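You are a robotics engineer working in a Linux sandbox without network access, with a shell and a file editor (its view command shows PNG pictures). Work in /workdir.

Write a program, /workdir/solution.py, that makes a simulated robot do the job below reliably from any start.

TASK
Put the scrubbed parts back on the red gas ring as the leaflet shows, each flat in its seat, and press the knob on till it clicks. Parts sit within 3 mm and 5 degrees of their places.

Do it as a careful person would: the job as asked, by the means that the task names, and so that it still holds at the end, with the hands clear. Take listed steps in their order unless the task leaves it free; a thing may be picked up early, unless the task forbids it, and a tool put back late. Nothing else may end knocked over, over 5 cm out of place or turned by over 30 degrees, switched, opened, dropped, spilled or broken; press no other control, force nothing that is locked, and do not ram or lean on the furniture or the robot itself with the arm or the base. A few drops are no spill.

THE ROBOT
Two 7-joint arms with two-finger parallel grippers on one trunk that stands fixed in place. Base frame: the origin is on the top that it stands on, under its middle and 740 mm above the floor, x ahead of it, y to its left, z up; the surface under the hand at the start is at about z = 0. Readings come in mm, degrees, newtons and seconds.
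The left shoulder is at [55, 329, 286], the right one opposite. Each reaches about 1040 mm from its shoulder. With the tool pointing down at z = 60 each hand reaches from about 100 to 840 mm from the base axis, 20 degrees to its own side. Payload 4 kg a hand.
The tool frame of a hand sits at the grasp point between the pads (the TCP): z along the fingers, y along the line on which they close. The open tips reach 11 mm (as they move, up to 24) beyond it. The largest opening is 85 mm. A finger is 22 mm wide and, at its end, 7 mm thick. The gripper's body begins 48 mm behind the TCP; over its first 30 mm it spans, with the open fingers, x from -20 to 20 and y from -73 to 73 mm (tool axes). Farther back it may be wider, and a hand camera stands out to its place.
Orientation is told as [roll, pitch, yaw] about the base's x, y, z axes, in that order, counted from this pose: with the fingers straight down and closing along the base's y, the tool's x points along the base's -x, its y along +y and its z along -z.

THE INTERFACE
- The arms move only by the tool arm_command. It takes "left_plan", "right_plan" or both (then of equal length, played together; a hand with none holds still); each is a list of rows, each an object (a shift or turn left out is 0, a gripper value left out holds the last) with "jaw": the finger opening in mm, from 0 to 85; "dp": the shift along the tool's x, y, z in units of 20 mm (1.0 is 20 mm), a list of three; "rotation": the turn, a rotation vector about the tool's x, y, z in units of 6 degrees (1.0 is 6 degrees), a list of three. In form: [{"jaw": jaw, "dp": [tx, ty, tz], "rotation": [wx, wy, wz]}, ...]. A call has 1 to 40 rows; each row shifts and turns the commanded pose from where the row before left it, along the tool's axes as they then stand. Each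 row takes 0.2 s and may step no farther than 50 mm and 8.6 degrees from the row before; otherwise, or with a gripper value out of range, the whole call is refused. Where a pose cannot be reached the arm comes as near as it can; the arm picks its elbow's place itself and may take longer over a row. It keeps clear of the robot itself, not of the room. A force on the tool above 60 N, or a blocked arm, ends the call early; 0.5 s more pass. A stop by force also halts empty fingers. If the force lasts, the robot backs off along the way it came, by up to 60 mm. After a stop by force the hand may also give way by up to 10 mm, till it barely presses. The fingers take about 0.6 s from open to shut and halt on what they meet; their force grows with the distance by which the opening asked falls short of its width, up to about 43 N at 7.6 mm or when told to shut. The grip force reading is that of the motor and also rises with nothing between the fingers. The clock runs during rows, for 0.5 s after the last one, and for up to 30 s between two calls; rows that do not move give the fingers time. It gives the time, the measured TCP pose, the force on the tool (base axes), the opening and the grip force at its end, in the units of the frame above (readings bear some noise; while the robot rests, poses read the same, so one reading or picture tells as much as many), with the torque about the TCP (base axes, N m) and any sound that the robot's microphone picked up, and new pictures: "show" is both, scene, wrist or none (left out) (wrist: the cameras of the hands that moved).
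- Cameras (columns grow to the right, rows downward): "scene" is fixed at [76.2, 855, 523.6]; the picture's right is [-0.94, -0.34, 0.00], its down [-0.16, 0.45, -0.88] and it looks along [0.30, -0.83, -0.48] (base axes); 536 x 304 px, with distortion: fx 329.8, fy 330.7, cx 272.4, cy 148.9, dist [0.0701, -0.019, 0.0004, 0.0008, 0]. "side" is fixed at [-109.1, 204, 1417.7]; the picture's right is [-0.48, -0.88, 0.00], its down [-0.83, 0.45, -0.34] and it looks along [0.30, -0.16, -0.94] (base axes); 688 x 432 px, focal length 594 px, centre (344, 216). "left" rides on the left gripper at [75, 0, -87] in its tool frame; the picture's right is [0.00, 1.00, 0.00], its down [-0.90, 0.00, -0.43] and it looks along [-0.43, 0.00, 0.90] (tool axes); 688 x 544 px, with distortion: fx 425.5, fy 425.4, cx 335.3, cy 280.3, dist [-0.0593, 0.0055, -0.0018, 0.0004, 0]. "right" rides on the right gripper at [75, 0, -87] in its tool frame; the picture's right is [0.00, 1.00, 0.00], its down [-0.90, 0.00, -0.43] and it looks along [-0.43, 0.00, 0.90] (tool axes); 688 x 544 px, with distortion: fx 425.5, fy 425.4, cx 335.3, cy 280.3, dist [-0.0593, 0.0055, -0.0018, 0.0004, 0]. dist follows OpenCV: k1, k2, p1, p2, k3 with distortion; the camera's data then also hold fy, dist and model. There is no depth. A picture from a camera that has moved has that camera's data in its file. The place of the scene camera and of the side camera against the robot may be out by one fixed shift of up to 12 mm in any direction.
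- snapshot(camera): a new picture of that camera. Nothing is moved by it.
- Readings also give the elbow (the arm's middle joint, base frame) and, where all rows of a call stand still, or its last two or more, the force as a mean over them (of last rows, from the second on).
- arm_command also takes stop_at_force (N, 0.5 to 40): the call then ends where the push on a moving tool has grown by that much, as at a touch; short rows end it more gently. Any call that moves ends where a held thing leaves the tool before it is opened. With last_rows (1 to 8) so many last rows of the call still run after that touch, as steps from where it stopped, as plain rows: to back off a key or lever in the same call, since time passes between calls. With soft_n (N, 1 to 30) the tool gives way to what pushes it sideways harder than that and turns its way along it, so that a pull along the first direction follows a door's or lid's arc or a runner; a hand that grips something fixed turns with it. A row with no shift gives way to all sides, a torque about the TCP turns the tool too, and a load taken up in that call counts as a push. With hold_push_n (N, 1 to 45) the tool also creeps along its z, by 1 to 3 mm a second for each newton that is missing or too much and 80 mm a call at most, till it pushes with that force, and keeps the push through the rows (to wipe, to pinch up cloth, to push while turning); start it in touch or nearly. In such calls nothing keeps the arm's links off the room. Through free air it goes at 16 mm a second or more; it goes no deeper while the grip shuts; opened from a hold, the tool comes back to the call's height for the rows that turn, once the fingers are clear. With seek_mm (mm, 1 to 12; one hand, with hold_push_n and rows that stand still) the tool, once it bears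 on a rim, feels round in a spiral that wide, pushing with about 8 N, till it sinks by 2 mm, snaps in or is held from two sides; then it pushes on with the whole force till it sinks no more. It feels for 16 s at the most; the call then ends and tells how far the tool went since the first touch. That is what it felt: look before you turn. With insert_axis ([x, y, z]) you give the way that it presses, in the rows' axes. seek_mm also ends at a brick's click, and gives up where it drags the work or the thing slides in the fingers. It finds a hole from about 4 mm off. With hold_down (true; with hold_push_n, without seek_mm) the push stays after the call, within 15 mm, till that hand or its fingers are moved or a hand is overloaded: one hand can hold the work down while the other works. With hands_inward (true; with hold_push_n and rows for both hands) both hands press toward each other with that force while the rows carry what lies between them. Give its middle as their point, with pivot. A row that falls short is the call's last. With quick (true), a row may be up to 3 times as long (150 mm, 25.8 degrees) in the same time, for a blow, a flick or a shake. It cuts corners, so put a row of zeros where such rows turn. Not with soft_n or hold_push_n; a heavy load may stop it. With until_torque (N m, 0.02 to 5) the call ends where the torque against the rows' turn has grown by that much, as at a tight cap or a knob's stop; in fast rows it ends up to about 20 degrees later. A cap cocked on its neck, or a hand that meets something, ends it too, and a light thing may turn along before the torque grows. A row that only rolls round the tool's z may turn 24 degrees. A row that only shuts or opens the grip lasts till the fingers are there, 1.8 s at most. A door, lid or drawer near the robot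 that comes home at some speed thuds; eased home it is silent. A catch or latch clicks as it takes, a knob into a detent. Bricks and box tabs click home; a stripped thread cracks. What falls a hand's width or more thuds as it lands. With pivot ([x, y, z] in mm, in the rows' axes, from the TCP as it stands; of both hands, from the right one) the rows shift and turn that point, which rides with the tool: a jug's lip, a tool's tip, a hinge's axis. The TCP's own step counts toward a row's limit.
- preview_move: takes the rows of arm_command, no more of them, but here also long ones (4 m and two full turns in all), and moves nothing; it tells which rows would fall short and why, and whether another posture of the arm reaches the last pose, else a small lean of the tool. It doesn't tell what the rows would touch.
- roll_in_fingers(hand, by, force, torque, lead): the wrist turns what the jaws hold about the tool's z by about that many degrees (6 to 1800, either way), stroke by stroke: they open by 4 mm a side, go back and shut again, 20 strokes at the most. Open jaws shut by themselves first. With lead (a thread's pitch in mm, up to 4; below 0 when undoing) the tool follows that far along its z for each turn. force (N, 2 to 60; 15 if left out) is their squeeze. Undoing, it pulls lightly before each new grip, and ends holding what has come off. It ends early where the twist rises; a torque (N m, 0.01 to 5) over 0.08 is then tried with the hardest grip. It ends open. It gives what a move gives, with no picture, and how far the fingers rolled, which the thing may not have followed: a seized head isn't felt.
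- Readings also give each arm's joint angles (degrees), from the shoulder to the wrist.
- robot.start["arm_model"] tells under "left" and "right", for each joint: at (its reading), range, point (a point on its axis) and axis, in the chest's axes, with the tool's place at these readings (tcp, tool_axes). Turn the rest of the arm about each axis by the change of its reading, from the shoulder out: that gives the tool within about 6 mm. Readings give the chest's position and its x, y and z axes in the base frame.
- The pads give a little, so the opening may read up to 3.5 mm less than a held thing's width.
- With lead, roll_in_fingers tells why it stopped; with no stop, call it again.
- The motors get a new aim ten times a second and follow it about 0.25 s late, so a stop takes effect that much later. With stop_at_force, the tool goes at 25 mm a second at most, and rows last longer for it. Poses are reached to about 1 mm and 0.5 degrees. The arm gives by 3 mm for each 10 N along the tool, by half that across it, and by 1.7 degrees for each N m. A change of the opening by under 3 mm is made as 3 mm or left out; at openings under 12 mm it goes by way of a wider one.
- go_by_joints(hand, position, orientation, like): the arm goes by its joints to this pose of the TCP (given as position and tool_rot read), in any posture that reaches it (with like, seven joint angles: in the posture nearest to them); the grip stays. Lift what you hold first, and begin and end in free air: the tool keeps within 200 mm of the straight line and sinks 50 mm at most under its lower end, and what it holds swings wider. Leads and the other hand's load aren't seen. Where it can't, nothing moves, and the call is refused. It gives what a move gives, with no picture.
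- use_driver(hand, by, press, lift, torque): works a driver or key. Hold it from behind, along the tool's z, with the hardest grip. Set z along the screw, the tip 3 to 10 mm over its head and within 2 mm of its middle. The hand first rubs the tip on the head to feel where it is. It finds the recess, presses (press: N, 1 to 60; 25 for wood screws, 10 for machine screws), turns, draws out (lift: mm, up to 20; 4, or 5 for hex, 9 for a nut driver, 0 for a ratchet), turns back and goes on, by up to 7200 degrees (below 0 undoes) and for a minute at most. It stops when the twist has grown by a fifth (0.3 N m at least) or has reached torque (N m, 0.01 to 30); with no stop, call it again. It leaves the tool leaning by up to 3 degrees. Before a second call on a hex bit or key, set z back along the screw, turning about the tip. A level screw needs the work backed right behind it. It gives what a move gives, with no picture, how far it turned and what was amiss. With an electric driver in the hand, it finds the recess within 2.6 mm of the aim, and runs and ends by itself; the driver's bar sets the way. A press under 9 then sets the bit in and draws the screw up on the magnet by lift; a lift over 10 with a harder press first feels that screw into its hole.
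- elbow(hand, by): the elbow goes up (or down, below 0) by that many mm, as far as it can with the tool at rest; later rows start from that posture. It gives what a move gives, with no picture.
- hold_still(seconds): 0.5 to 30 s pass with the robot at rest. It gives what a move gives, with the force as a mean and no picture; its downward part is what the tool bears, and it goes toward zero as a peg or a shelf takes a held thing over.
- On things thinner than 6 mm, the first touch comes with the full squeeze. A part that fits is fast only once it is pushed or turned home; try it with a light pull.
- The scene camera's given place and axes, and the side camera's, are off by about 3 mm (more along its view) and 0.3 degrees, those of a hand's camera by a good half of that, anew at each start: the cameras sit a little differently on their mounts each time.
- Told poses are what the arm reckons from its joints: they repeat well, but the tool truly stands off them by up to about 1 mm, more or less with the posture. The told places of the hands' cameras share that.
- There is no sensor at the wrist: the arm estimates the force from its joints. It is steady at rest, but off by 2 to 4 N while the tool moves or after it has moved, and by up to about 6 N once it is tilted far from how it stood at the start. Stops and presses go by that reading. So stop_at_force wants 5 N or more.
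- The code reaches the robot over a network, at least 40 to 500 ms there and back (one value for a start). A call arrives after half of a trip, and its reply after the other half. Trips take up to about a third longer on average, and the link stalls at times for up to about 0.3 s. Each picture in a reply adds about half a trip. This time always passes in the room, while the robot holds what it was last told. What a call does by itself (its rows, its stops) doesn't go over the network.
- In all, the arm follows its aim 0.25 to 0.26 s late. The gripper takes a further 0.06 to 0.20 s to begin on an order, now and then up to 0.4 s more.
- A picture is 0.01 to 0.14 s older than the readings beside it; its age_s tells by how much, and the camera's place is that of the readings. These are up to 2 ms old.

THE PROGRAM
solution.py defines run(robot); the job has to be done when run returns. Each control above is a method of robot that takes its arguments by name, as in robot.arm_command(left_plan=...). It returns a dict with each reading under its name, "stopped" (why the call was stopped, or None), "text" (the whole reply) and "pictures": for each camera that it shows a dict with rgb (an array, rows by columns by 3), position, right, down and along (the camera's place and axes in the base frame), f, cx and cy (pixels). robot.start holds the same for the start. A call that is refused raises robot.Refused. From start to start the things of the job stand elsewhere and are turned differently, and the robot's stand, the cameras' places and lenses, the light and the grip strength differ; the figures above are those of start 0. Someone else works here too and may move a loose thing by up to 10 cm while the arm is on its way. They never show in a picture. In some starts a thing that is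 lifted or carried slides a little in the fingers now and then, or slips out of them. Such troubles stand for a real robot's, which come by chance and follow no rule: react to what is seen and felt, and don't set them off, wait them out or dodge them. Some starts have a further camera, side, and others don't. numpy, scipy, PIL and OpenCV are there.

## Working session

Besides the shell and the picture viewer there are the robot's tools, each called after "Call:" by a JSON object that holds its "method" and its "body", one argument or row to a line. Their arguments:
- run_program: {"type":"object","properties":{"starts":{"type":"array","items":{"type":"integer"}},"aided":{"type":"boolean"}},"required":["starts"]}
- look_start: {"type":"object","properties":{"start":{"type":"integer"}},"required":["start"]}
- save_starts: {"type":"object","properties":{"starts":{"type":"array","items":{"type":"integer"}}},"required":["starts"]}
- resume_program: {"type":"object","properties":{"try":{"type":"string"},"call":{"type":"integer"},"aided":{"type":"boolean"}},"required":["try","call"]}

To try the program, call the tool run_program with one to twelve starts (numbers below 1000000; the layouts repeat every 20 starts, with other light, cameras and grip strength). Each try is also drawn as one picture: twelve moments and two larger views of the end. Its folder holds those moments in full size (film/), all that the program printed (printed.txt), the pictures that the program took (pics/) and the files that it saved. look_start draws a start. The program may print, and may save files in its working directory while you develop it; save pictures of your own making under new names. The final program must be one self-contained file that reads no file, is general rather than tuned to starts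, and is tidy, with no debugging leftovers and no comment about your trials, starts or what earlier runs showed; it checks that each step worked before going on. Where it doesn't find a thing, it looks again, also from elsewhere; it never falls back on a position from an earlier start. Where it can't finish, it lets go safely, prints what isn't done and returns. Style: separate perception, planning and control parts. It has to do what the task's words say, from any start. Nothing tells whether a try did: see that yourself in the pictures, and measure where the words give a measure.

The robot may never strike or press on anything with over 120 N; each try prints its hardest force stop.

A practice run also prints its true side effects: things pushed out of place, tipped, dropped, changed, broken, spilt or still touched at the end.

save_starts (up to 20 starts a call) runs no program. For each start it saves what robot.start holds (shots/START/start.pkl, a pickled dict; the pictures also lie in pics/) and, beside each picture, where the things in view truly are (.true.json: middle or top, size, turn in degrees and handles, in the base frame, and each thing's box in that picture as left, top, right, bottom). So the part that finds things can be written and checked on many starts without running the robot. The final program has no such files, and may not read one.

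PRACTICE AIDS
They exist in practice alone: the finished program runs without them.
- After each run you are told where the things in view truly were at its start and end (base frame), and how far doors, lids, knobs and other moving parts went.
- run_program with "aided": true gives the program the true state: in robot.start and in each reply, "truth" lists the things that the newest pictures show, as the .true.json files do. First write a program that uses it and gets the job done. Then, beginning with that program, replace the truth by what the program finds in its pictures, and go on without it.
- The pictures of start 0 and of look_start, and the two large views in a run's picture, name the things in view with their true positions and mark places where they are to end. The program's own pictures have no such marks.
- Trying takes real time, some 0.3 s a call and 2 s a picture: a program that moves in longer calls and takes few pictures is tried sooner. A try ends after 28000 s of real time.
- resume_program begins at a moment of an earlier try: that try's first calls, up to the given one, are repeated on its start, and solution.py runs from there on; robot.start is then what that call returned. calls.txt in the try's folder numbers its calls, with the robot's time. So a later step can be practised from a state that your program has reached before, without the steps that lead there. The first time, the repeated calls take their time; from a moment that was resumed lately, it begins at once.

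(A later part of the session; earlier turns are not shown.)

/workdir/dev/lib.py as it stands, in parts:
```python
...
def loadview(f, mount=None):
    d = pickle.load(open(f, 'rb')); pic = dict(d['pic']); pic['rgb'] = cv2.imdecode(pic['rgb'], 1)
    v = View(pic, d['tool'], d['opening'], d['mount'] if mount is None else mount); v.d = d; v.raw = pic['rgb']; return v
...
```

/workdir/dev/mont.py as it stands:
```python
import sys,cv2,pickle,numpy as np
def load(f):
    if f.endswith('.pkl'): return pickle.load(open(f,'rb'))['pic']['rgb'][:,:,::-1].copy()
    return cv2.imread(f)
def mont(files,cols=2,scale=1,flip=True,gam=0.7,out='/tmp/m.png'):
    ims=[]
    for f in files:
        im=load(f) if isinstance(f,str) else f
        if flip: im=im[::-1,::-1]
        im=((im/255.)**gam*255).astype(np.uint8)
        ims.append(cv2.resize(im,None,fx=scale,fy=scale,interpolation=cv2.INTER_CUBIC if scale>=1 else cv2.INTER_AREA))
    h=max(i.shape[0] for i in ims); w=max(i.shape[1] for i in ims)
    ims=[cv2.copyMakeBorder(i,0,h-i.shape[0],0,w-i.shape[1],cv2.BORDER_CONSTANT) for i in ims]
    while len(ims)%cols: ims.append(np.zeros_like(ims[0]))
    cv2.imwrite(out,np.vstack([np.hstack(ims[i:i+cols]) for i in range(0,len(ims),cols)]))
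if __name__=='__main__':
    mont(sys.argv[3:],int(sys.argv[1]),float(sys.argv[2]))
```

Call:
{"method": "run_program", "body": {
  "starts": [1],
  "aided": true
}}

```text
start 1: the program ran to its end; ended at 352 s after 125 calls; force stops 0; side effects: none; picture: runs/007_start1/film.png
truly, at the start (base frame, mm): gas ring middle [377.0, 14.0, 40.0], turned -92.0 degrees; drip dish middle [423.0, 292.0, 11.0], turned -89.0 degrees; burner base middle [246.0, 262.0, 22.0], turned -89.0 degrees; large crown middle [240.0, -282.0, 13.0], turned -81.0 degrees; cover ring middle [259.0, -405.0, 9.0], turned -81.0 degrees; small crown middle [467.0, 416.0, 17.0], turned -89.0 degrees; burner cap middle [402.0, 414.0, 9.0], turned -89.0 degrees; pan support middle [425.0, -318.0, 42.0], turned -81.0 degrees; pot trivet middle [258.0, 380.0, 12.0], turned -89.0 degrees; control knob middle [345.0, 413.0, 14.0], turned -89.0 degrees; burner tray middle [344.0, 325.0, 9.0], turned -89.0 degrees; gas ring leaflet middle [649.0, -14.0, 133.0], turned -90.0 degrees
truly, at the end (base frame, mm): gas ring middle [377.0, 14.0, 40.0], turned -92.0 degrees; drip dish middle [392.0, 13.0, 69.0], turned -93.0 degrees; burner base middle [392.0, 13.0, 84.0], turned -91.0 degrees; large crown middle [393.0, 13.0, 94.0], turned -89.0 degrees; cover ring middle [394.0, 12.0, 104.0], turned -90.0 degrees; small crown middle [392.0, 12.0, 105.0], turned -91.0 degrees; burner cap middle [392.0, 13.0, 118.0], turned -91.0 degrees; pan support middle [392.0, 14.0, 100.0], turned -92.0 degrees; pot trivet middle [393.0, 13.0, 140.0], turned -92.0 degrees; control knob middle [261.0, 18.0, 72.0], turned -91.0 degrees; orange cloth middle [363.0, -570.0, 26.0],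 its own corners [[437.0, -607.0, 3.0], [354.0, -523.0, 3.0], [266.0, -515.0, 3.0], [362.0, -694.0, 3.0]], 28% lying open; burner tray middle [344.0, 325.0, 9.0], turned -89.0 degrees; trivet tray middle [354.0, -330.0, 7.0], turned -81.0 degrees; soap box middle [230.0, -740.0, 17.0], turned -86.0 degrees; steel wool box middle [140.0, -740.0, 20.0], turned -93.0 degrees; polish tin middle [50.0, -750.0, 16.0], turned -90.0 degrees
```

```bash
cd /workdir; cat runs/007_start1/printed.txt; grep -v '^  \[[lr] t' runs/007_start1/log.txt | grep -v '\[view' | cut -c1-230 | tail -n +1
```

```text
calibrated 5 [-1.22  0.89 -1.8  -0.09 -0.08 -0.04]
    fit burner base 0.47 630 [ 264.44 -401.28    3.74] yaw -1.37 tilt 0.42 [ 1.53 -1.36 -0.26 -0.36 -0.21 -0.  ]
    fit large crown 0.71 632 [ 240.41 -283.5     2.7 ] yaw -1.37 tilt 0.25 [-2.5   0.42 -1.3  -0.19  0.17  0.  ]
    fit cover ring 0.82 442 [ 260.44 -406.67    3.62] yaw -1.37 tilt 0.16 [ 1.53  1.24 -0.38 -0.16 -0.03 -0.  ]
    fit pan support 0.89 878 [ 425.79 -319.44    3.77] yaw 9.13 tilt 0.28 [-1.12  0.48 -0.23 -0.19 -0.21  0.5 ]
    fit pan support 0.43 906 [ 447.37 -316.13    3.32] yaw 8.99 tilt 0.50 [ 0.46 -0.22 -0.68 -0.36  0.35  0.36]
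    fit pan support 0.43 887 [ 422.11 -296.57    3.9 ] yaw 9.11 tilt 0.33 [-0.8  -0.65 -0.1  -0.24 -0.23  0.49]
    fit pan support 0.39 871 [ 430.13 -347.01    4.28] yaw 9.03 tilt 0.62 [-0.78  4.91  0.28 -0.57 -0.24  0.4 ]
    fit control knob 0.36 155 [ 217.92 -464.21    4.31] yaw -1.37 tilt 0.03 [ 0.01  0.7   0.31 -0.03  0.01  0.  ]
survey {'pan support': '[ 425.79 -319.44    3.77] yaw 9.13 tilt 0.28', 'cover ring': '[ 260.44 -406.67    3.62] yaw 9.06 tilt 0.16', 'large crown': '[ 240.41 -283.5     2.7 ] yaw 9.06 tilt 0.25'}
calibrated 5 [-0.09  1.22 -2.03 -0.17  0.    0.06]
    fit drip dish 0.86 572 [423.67 291.5    3.68] yaw -1.72 tilt 0.04 [ 0.52 -0.13 -0.32 -0.03  0.03 -0.  ]
    fit burner base 0.68 603 [246.34 262.03   3.43] yaw -1.72 tilt 0.21 [-0.81 -1.6  -0.57 -0.09  0.19 -0.  ]
    fit small crown 0.72 223 [467.44 415.2    4.1 ] yaw -1.72 tilt 0.08 [ 0.29  0.58  0.1   0.06 -0.05  0.  ]
    fit burner cap 0.83 169 [402.7  413.97   4.11] yaw -1.72 tilt 0.00 [-1.44 -0.65  0.11 -0.    0.   -0.  ]
    fit burner cap 0.6 169 [345.28 414.1    4.85] yaw -1.72 tilt 0.09 [-1.86 -0.53  0.85  0.09  0.01 -0.  ]
    fit burner cap 0.42 169 [233.12 257.01   3.83] yaw -1.72 tilt 0.04 [-0.02 -1.61 -0.17  0.   -0.04 -0.  ]
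    fit pot trivet 0.84 824 [258.43 380.44   3.32] yaw 1.47 tilt 0.16 [-0.72  0.82 -0.68 -0.03 -0.16  3.19]
    fit control knob 0.84 154 [345.78 412.29   3.98] yaw -1.72 tilt 0.11 [-1.37  0.66 -0.02 -0.09 -0.07  0.  ]
    fit control knob 0.67 154 [402.32 412.18   3.19] yaw -1.72 tilt 0.02 [ 1.18  0.56 -0.81  0.01 -0.02  0.  ]
    fit control knob 0.47 154 [234.29 259.39   3.78] yaw -1.72 tilt 0.04 [-1.85  0.77 -0.22  0.01 -0.04 -0.  ]
survey {'pan support': '[ 425.79 -319.44    3.77] yaw 9.13 tilt 0.28', 'cover ring': '[ 260.44 -406.67    3.62] yaw 9.06 tilt 0.16', 'large crown': '[ 240.41 -283.5     2.7 ] yaw 9.06 tilt 0.25', 'drip dish': '[423.67 291.5    3.6
===== drip dish left [423.67 291.5    3.68] yaw 1.44 tilt 0.04 tool yaw 41 lean 0 opening 19.5 seat yaw 0.0
    fit drip dish 0.84 275 [423.45 291.44   3.55] yaw 1.44 tilt 0.17 [-0.21 -0.05 -0.12 -0.05 -0.18 -0.  ]
    fit drip dish 0.7 176 [423.59 291.67   4.06] yaw 1.44 tilt 0.24 [ 0.14  0.22  0.51 -0.13  0.03 -0.  ]
  sight 0.74 [-1.88  0.01 -4.39  3.21  1.69  0.  ] ring 0.84 [-0.32  0.13 -0.24 -0.06 -0.11  0.02] off [-0.34 -0.5  36.68  3.65  1.91  0.14]
  sight 0.7 [0.28 0.02 0.04 0.02 0.17 0.  ] ring 0.77 [-0.02  0.1  -0.04 -0.05 -0.15  0.04] off [-0.34 -0.16 21.78 -0.06  0.07 -0.06]
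  height 0.36
  sight 0.54 [-0.3   0.04 -0.12 -0.03  0.2  -0.  ] ring 0.71 [-0.2   0.54 -0.03  0.11 -0.17  0.03] off [ 0.33 -1.07  0.23 -0.41  0.15  0.05]
    fit drip dish 0.8 198 [392.32  12.97  61.75] yaw -1.64 tilt 0.14 [ 0.23  0.   -0.45  0.21 -0.1   0.  ]
  released 0.8 0.81 [ 0.44 -0.96 -0.06 -0.06 -0.02  0.05]
===== burner base left [246.34 262.03   3.43] yaw 1.44 tilt 0.21 tool yaw 26 lean 15 opening 41.0 seat yaw 0.0
    fit burner base 0.67 277 [246.25 261.9    3.55] yaw 1.44 tilt 0.03 [-0.09 -0.13  0.12  0.12 -0.2   0.  ]
    fit burner base 0.6 235 [246.07 261.9    3.41] yaw 1.44 tilt 0.11 [-0.18  0.01 -0.13 -0.13 -0.05 -0.  ]
  sight 0.56 [ 0.14  0.22  0.57  0.34 -0.31  0.  ] ring 0.62 [-0.22 -0.09 -0.14  0.01 -0.01 -0.09] off [-0.73 -0.74 39.81  0.27 -0.44 -0.05]
  sight 0.61 [ 0.22 -0.31  0.03 -0.15  0.2   0.  ] ring 0.63 [-0.16 -0.39 -0.18  0.18  0.45  0.12] off [-0.38  0.28 16.54 -0.25 -0.24 -0.26]
  height -0.87
  sight 0.6 [-0.19  0.22 -0.16  0.08 -0.06  0.  ] ring 0.61 [-0.43 -0.34 -0.34  0.31  0.53  0.12] off [-0.19  0.16 -0.87 -0.34 -0.52 -0.23]
    fit burner base 0.69 292 [392.51  13.04  66.03] yaw -1.84 tilt 0.08 [ 0.36 -0.05  0.24  0.03 -0.1  -0.  ]
  released 0.69 0.65 [ 0.38 -0.58 -1.01  0.12 -0.03 -0.09]
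===== large crown right [ 240.41 -283.5     2.7 ] yaw 9.06 tilt 0.25 tool yaw -16 lean 10 opening 27.0 seat yaw 0.0
    fit large crown 0.75 282 [ 241.08 -282.45    2.98] yaw 9.06 tilt 0.82 [ 0.67  1.05  0.29 -0.55 -0.53  0.  ]
    fit large crown 0.72 234 [ 240.72 -282.34    3.34] yaw 9.06 tilt 0.59 [-0.36  0.11  0.36  0.19  0.15 -0.  ]
  sight 0.64 [ 1.5  -1.48  0.46  0.09  0.02  0.  ] ring 0.63 [ 0.03 -0.06 -0.72  0.43  0.01  0.41] off [ 3.08 -0.57 28.34 -0.83  0.08 -0.52]
  sight 0.62 [ 0.23  0.42 -0.1   0.12  0.02 -0.  ] ring 0.64 [ 0.27  0.03 -0.24  0.46  0.07  0.51] off [-0.4  -0.44  6.42  0.14  0.28 -0.04]
  height -1.02
  sight 0.64 [-0.07 -0.29  0.1   0.15  0.03 -0.  ] ring 0.6 [ 0.14 -0.31 -0.29  0.35  0.17  0.54] off [-0.55  0.78 -0.87  0.09 -0.41 -0.07]
    fit large crown 0.72 247 [392.18  13.83  84.28] yaw -1.25 tilt 0.17 [ 0.19  0.27 -0.56 -0.58  0.13 -0.  ]
  released 0.72 0.62 [ 0.17  0.13 -0.87 -0.21  0.03  0.18]
===== cover ring right [ 260.44 -406.67    3.62] yaw 9.06 tilt 0.16 tool yaw -76 lean 5 opening 30.0 seat yaw 0.0
    fit cover ring 0.84 209 [ 259.36 -406.63    3.78] yaw 9.06 tilt 0.07 [-1.08  0.05  0.16  0.1   0.   -0.  ]
    fit cover ring 0.8 168 [ 259.75 -405.94    3.82] yaw 9.06 tilt 0.24 [ 0.39  0.68  0.03  0.29 -0.03  0.  ]
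  sight 0.74 [ 0.26 -1.3   0.17  0.26 -0.19  0.  ] ring 0.6 [ 0.59 -0.36 -0.98 -0.04 -0.09  0.58] off [-1.07 -0.53 30.65  0.41 -0.1  -0.29]
  sight 0.69 [-0.14 -0.2  -0.14 -0.1   0.05  0.  ] ring 0.58 [ 0.1  -0.88 -0.91 -0.24  0.21  0.15] off [-0.42 -0.05  8.37 -0.1  -0.19  0.16]
  height 1.14
  sight 0.75 [-0.27  0.09 -0.25  0.16 -0.02 -0.  ] ring 0.58 [-0.2  -1.23 -1.04 -0.53  0.23 -0.15] off [ 0.61 -0.63  1.11  0.46 -0.13  0.37]
    fit cover ring 0.67 205 [393.32  12.77  98.76] yaw -1.50 tilt 0.18 [ 0.35  0.07 -1.32  0.26 -0.13  0.  ]
  released 0.67 0.63 [ 1.01 -0.36 -0.28  0.15 -0.1  -0.1 ]
===== small crown left [467.44 415.2    4.1 ] yaw 1.44 tilt 0.08 tool yaw 46 lean 0 opening 45.0 seat yaw 0.0
    fit small crown 0.74 111 [467.32 415.94   4.14] yaw 1.44 tilt 0.37 [-0.12  0.73  0.04  0.15 -0.25 -0.  ]
    fit small crown 0.74 111 [467.23 416.18   3.73] yaw 1.44 tilt 0.75 [-0.09  0.24 -0.41  0.08 -0.39 -0.  ]
  sight 0.65 [ 0.32  0.22 -0.83 -0.01 -0.7   0.  ] ring 0.59 [-0.24 -0.08 -0.29  0.47  0.39  0.35] off [ 0.84  0.8  33.41 -0.63 -1.21 -0.19]
  sight 0.73 [ 0.04 -0.25  0.3  -0.06 -0.15 -0.  ] ring 0.59 [-0.08 -0.18 -0.25  0.43  0.38  0.43] off [-0.9   0.74 13.48  0.24  0.04 -0.28]
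  height -1.52
  sight 0.71 [-0.01  0.31  0.03  0.04  0.08  0.  ] ring 0.58 [-0.1  -0.13 -0.19  0.42  0.36  0.46] off [ 0.48  0.02 -1.56  0.22  0.06  0.2 ]
    fit small crown 0.67 111 [392.97  12.36  92.33] yaw -1.06 tilt 1.53 [-0.15 -0.48  0.59  0.51 -1.44 -0.  ]
  released 0.67 0.57 [ 0.77 -0.37 -0.89  0.9  -1.09  0.48]
===== burner cap left [402.7  413.97   4.11] yaw 1.44 tilt 0.00 tool yaw 51 lean 0 opening 50.0 seat yaw 0.0
    fit burner cap 0.81 83 [402.22 414.23   4.18] yaw 1.44 tilt 0.07 [-0.49  0.26  0.07  0.05 -0.04 -0.  ]
    fit burner cap 0.85 84 [401.93 414.24   4.17] yaw 1.44 tilt 0.28 [-0.29  0.01 -0.01 -0.29  0.19  0.  ]
  sight 0.83 [ 0.07  0.04  0.06 -0.43  0.09 -0.  ] ring 0.52 [ 0.06  0.   -0.21  0.33  0.21  0.2 ] off [ 0.62  0.96 29.55 -0.84 -0.1   0.06]
  sight 0.66 [-0.05 -0.16 -0.51 -0.18  0.45 -0.  ] ring 0.54 [-0.04 -0.23 -0.36  0.36  0.34  0.4 ] off [ 0.19  0.17  6.79 -0.33  0.26 -0.33]
  height -1.31
  sight 0.63 [ 0.09  0.1  -0.13 -0.12  0.04 -0.  ] ring 0.53 [ 0.01 -0.11 -0.45  0.44  0.3   0.43] off [-0.25  0.09 -1.36  0.12  0.03  0.14]
    fit burner cap 0.71 84 [392.47  12.34 114.45] yaw -1.15 tilt 0.89 [-0.04 -0.38  1.26  0.33 -0.34 -0.  ]
  released 0.71 0.57 [ 0.1  -0.67 -0.14  0.72 -0.12  0.42]
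===== pan support right [ 425.79 -319.44    3.77] yaw 9.13 tilt 0.28 tool yaw -81 lean 0 opening 18.5 seat yaw 0.0
    fit pan support 0.88 303 [ 425.39 -319.49    3.6 ] yaw 9.15 tilt 0.24 [-0.4  -0.05 -0.17 -0.03  0.1   0.02]
    fit pan support 0.87 291 [ 425.7  -319.05    3.76] yaw 9.19 tilt 0.23 [ 0.31  0.44  0.16  0.02 -0.01  0.04]
  sight 0.88 [-0.09 -0.05 -0.25  0.08  0.22  0.03] ring 0.55 [-0.13 -0.45 -0.6   0.18  0.24 -0.18] off [-2.15  1.12 30.63  0.09 -0.02  0.51]
  sight 0.87 [ 0.32  0.14  0.01 -0.   -0.05 -0.03] ring 0.53 [-0.11 -0.37 -0.67  0.1   0.23 -0.07] off [-0.13 -0.88  8.69 -0.24 -0.05 -0.03]
  height 1.38
  sight 0.83 [-0.21 -0.28 -0.18 -0.16 -0.03  0.18] ring 0.53 [ 0.07 -0.48 -0.44  0.01  0.12 -0.15] off [-0.32  0.37  0.53 -0.   -0.07  0.43]
    fit pan support 0.84 318 [392.6   13.53  61.67] yaw -1.42 tilt 0.15 [ 0.56  0.03 -0.42 -0.09 -0.18  0.01]
  released 0.84 0.53 [ 0.09  0.31  0.29 -0.46 -0.48  0.44]
===== pot trivet left [258.43 380.44   3.32] yaw 1.47 tilt 0.16 tool yaw 76 lean 5 opening 20.0 seat yaw 0.0
    fit pot trivet 0.82 373 [258.09 380.51   3.17] yaw 1.35 tilt 0.27 [-0.34  0.06 -0.15  0.14 -0.08 -0.12]
    fit pot trivet 0.85 304 [258.12 380.7    3.4 ] yaw 1.41 tilt 0.12 [ 0.03  0.2   0.23 -0.01  0.19  0.05]
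  sight 0.84 [-0.29 -0.16 -0.38 -0.41 -0.37  0.29] ring 0.58 [ 0.15  0.25 -0.66  0.12  0.14  0.01] off [-0.56 -0.72 30.47 -0.6  -0.43  0.3 ]
  sight 0.84 [ 0.2   0.05 -0.07 -0.   -0.02 -0.13] ring 0.56 [ 0.18  0.07 -0.44  0.11  0.12  0.01] off [ 0.23  0.46  9.63  0.32  0.13 -0.21]
  height 0.11
  sight 0.83 [ 0.04  0.03 -0.05 -0.01  0.08  0.02] ring 0.57 [ 0.32  0.03 -0.36  0.1   0.1   0.01] off [ 0.64  0.27 -0.02 -0.09 -0.06 -0.15]
    fit pot trivet 0.8 376 [393.69  13.27 131.67] yaw -1.49 tilt 0.28 [ 0.37 -0.42  0.05 -0.27 -0.14  0.37]
  released 0.8 0.61 [ 0.76 -0.14  0.35 -0.38 -0.3   0.16]
===== control knob left [345.78 412.29   3.98] yaw 1.44 tilt 0.11 tool yaw 36 lean 0 opening 47.0 seat yaw 0.0
    fit control knob 0.79 76 [344.89 412.41   4.04] yaw 1.44 tilt 0.16 [-0.89  0.12  0.06 -0.02 -0.05 -0.  ]
    fit control knob 0.71 76 [344.85 412.55   3.67] yaw 1.44 tilt 0.22 [-0.03  0.14 -0.37  0.09 -0.1  -0.  ]
  sight 0.71 [ 0.28  0.21 -0.62 -0.71  2.05  0.  ] ring 0.78 [ 0.6   0.   -0.09  0.31 -0.26  0.03] off [-1.22  0.15 34.81 -1.04  2.1   0.14]
  sight 0.68 [-0.01 -0.01  0.06 -0.1   0.25 -0.  ] ring 0.75 [ 0.48  0.08  0.08  0.25 -0.19  0.06] off [ 0.25 -0.04 14.85 -0.09  0.42 -0.29]
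  height -0.84
  sight 0.69 [-0.34 -0.1   0.17 -0.29  0.13  0.  ] ring 0.74 [-0.74  0.4  -0.13 -0.04 -0.06  0.27] off [ 0.39 -0.24 -0.75  0.04  0.03 -0.01]
time: 343.1
left_position: [261.3, 17.7, 86.1]
left_tool_rot: [-0.3, -3.1, 33.4]
left_ft_force: [0.6, -2.5, 1.5]
left_wrist_torque: [0.4, -0.02, 0.08]
left_opening: 35.9
left_gripper_force: 43.5
left_joint angles: [41.8, 30.6, -24.2, 117.9, 25.9, 36.7, 62.2]
left_elbow: [221.9, 192.9, 649.1]
right_position: [332.0, -500.3, 231.8]
right_tool_rot: [0.2, 0.0, -79.7]
right_ft_force: [1.3, 0.8, -0.3]
right_wrist_torque: [0.02, 0.27, 0.07]
right_opening: 85.3
right_gripper_force: 0.1
right_joint angles: [-1.9, 7.1, 34.2, 115.1, -4.8, 59.0, 138.6]
right_elbow: [115.0, -337.9, 703.0]
left joints allow a turn about the tool's z of: [150.0, -320.0]
chest position: [0.1, -0.1, 285.8]
chest axes: [[1.0, 0.0, 0.0], [0.0, 1.0, 0.0], [0.0, 0.0, 1.0]]
heard: snap
stopped in row 10 (left hand): the force on the tool changed by as much as was asked; the commanded pose now lies on the row's line, as far along as the tool got
    fit control knob 0.72 76 [261.81  17.47  61.25] yaw -1.55 tilt 1.72 [ 0.16 -0.43  3.76 -1.82  1.02  0.  ]
  released 0.72 0.71 [-0.85  0.22 -2.01 -1.72  1.05  0.17]
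```

View /workdir/runs/007_start1/film.png

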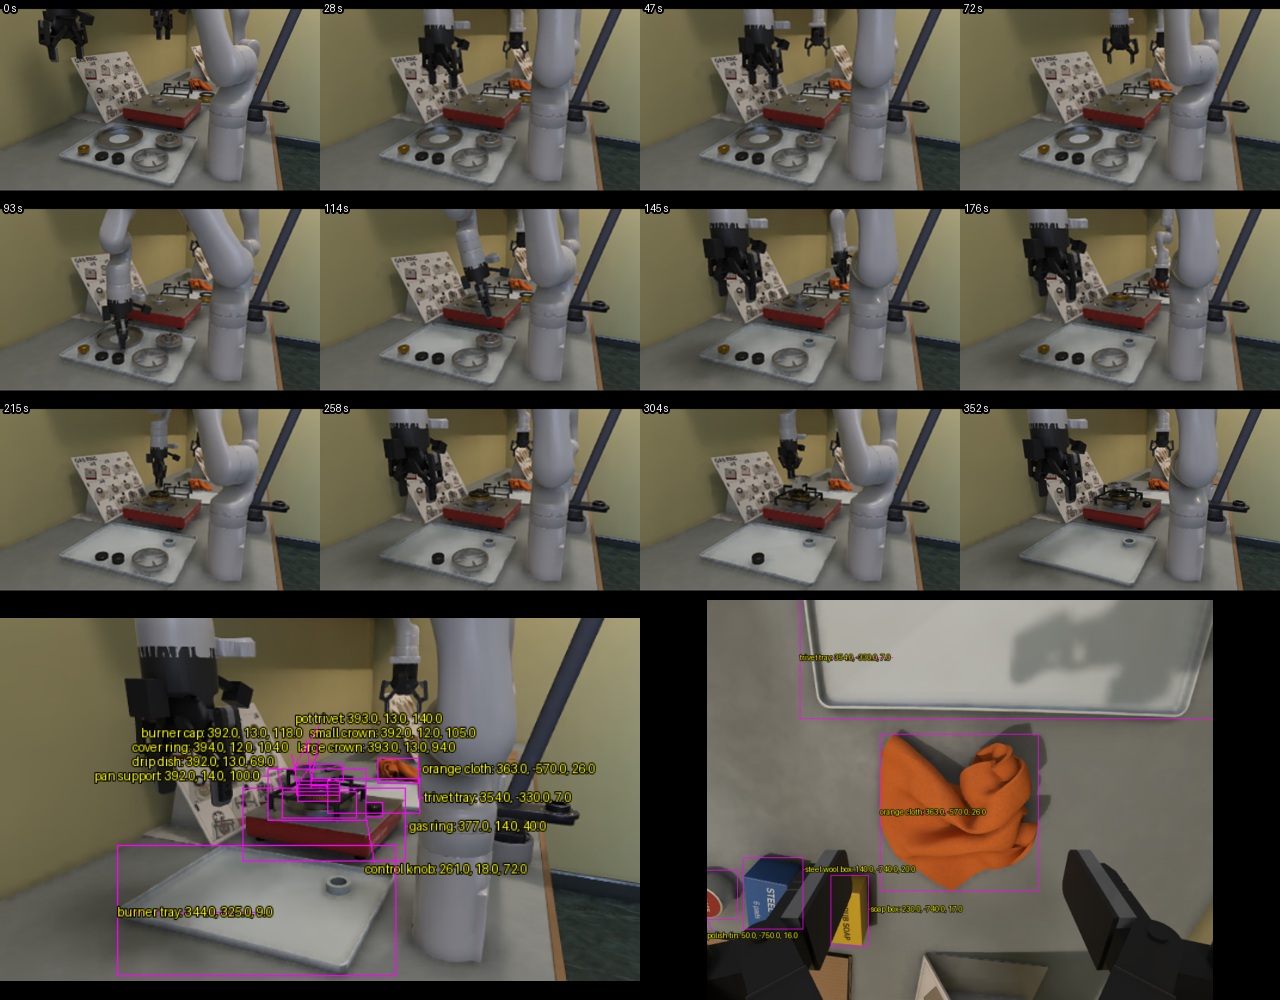

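```bash
cd /workdir/dev; grep -n 'view\|=====' ../runs/007_start1/log.txt | awk '{printf "%s %s %s | ", $2,$3,$4} END{print ""}' | cut -c1-2500; grep -A3 -B6 'height -0.84' ../runs/007_start1/log.txt | cut -c1-330; cat > t11.py <<'E'
from lib import *
ims=[]
for i in (19,25,28,31,34,37,40,43,46,49,52,70):
    v=loadview(f'../runs/007_start1/v{i:03d}.pkl'); ims.append(v.raw[:,:,::-1])
mont(ims,4,.7)
E
python3 t11.py
```

```text
[view 1 right | [view 2 right | [view 3 right | [view 4 right | [view 5 right | [view 6 right | [view 7 right | [view 8 right | [view 9 left | [view 10 left | [view 11 left | [view 12 left | [view 13 left | [view 14 left | [view 15 left | drip dish left | [view 16 left | [view 17 left | [view 18 left | [view 19 left | [view 20 left | [view 21 left | burner base left | [view 22 left | [view 23 left | [view 24 left | [view 25 left | [view 26 left | [view 27 left | large crown right | [view 28 right | [view 29 right | [view 30 right | [view 31 right | [view 32 right | [view 33 right | cover ring right | [view 34 right | [view 35 right | [view 36 right | [view 37 right | [view 38 right | [view 39 right | small crown left | [view 40 left | [view 41 left | [view 42 left | [view 43 left | [view 44 left | [view 45 left | burner cap left | [view 46 left | [view 47 left | [view 48 left | [view 49 left | [view 50 left | [view 51 left | pan support right | [view 52 right | [view 53 right | [view 54 right | [view 55 right | [view 56 right | [view 57 right | pot trivet left | [view 58 left | [view 59 left | [view 60 left | [view 61 left | [view 62 left | [view 63 left | control knob left | [view 64 left | [view 65 left | [view 66 left | [view 67 left | [view 68 left | [view 69 left | 
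  [view 66 left t=333.4 cpu=22]
  sight 0.71 [ 0.28  0.21 -0.62 -0.71  2.05  0.  ] ring 0.78 [ 0.6   0.   -0.09  0.31 -0.26  0.03] off [-1.22  0.15 34.81 -1.04  2.1   0.14]
  [l t=335.5 [262.3, 17.1, 107.3] [-0.4, -2.4, 33.0] err [0.3, 0.1, 0.1, -0.1, 0.2, -0.3] F [-0.2, -1.6, 1.0] jaw 35.9 J [38, 28, -28, 117, 24, 40, 65]   ]
  [view 67 left t=335.5 cpu=22]
  sight 0.68 [-0.01 -0.01  0.06 -0.1   0.25 -0.  ] ring 0.75 [ 0.48  0.08  0.08  0.25 -0.19  0.06] off [ 0.25 -0.04 14.85 -0.09  0.42 -0.29]
  [l t=338.6 [261.5, 17.1, 91.6] [-0.5, -2.8, 33.5] err [-0.3, 0.0, 1.2, 0.0, 0.0, 0.2] F [0.7, 1.4, 5.8] jaw 35.9 J [40, 30, -26, 118, 26, 38, 62]   ]
  height -0.84
  [l t=339.7 [261.5, 17.1, 91.6] [-0.5, -2.8, 33.5] err [0.0, 0.0, 0.0, 0.0, 0.0, 0.0] F [0.5, 1.5, 5.9] jaw 35.9 J [40, 30, -26, 118, 26, 38, 62]   ]
  [view 68 left t=339.7 cpu=22]
  sight 0.69 [-0.34 -0.1   0.17 -0.29  0.13  0.  ] ring 0.74 [-0.74  0.4  -0.13 -0.04 -0.06  0.27] off [ 0.39 -0.24 -0.75  0.04  0.03 -0.01]Traceback (most recent call last):
  File "/workdir/dev/t11.py", line 4, in <module>
    v=loadview(f'../runs/007_start1/v{i:03d}.pkl'); ims.append(v.raw[:,:,::-1])
  File "/workdir/dev/lib.py", line 21, in loadview
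    d = pickle.load(open(f, 'rb')); pic = dict(d['pic']); pic['rgb'] = cv2.imdecode(pic['rgb'], 1)
                    ~~~~^^^^^^^^^
FileNotFoundError: [Errno 2] No such file or directory: '../runs/007_start1/v070.pkl'
```

View /tmp/m.png

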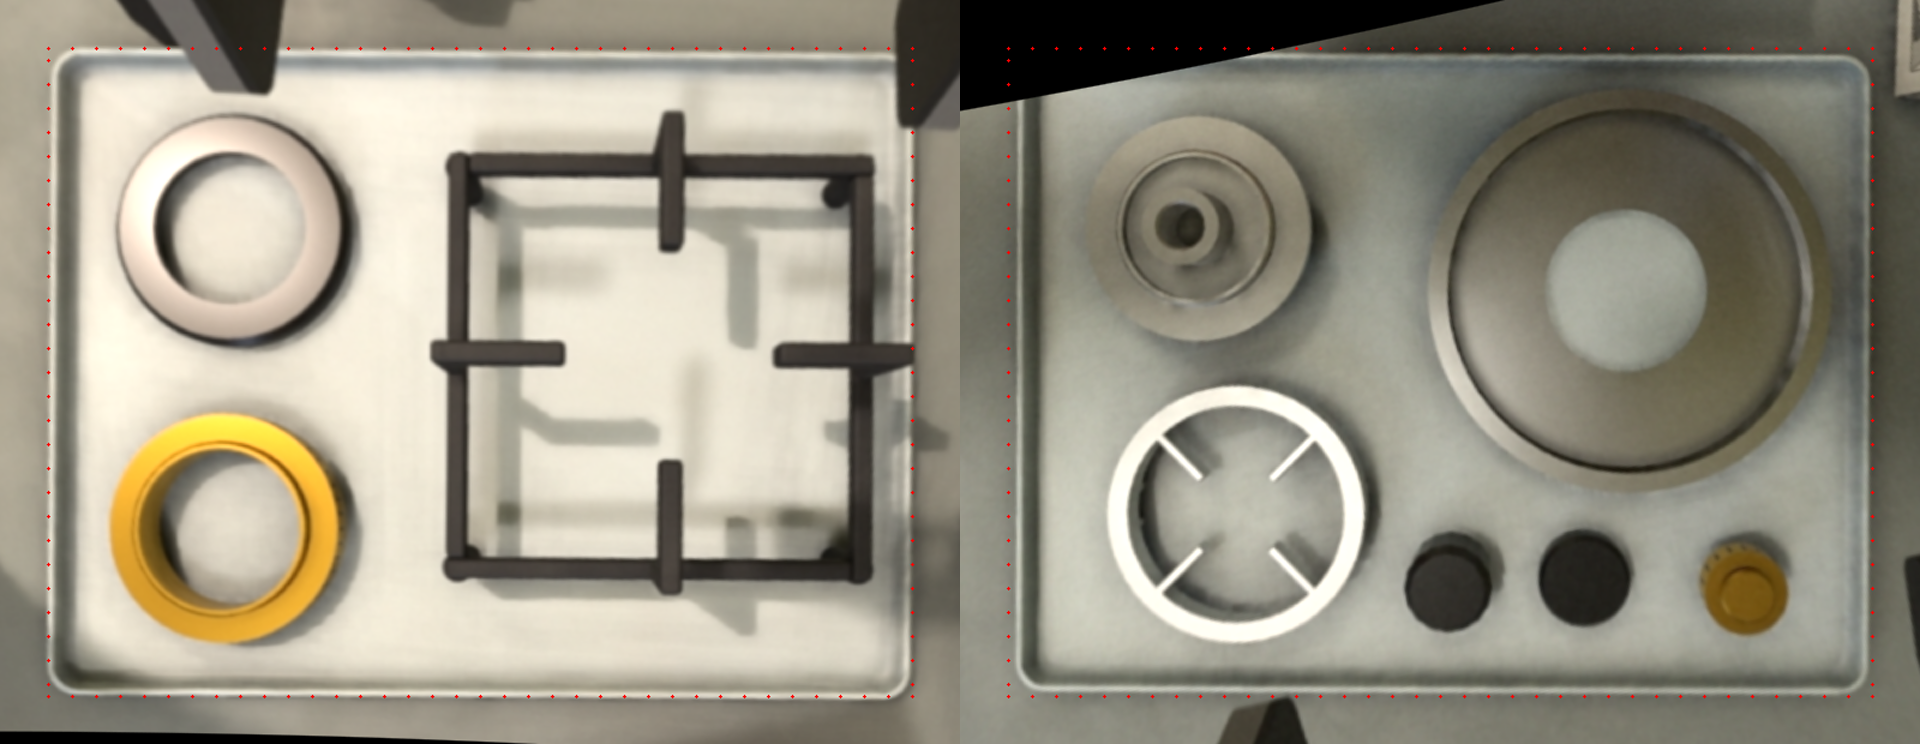

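```bash
cd /workdir/dev; sed -i 's/(19,25,28,31,34,37,40,43,46,49,52,70)/(19,25,27,31,33,37,43,49,55,61,67,69)/' t11.py; python3 t11.py
```

```text
(no output)
```

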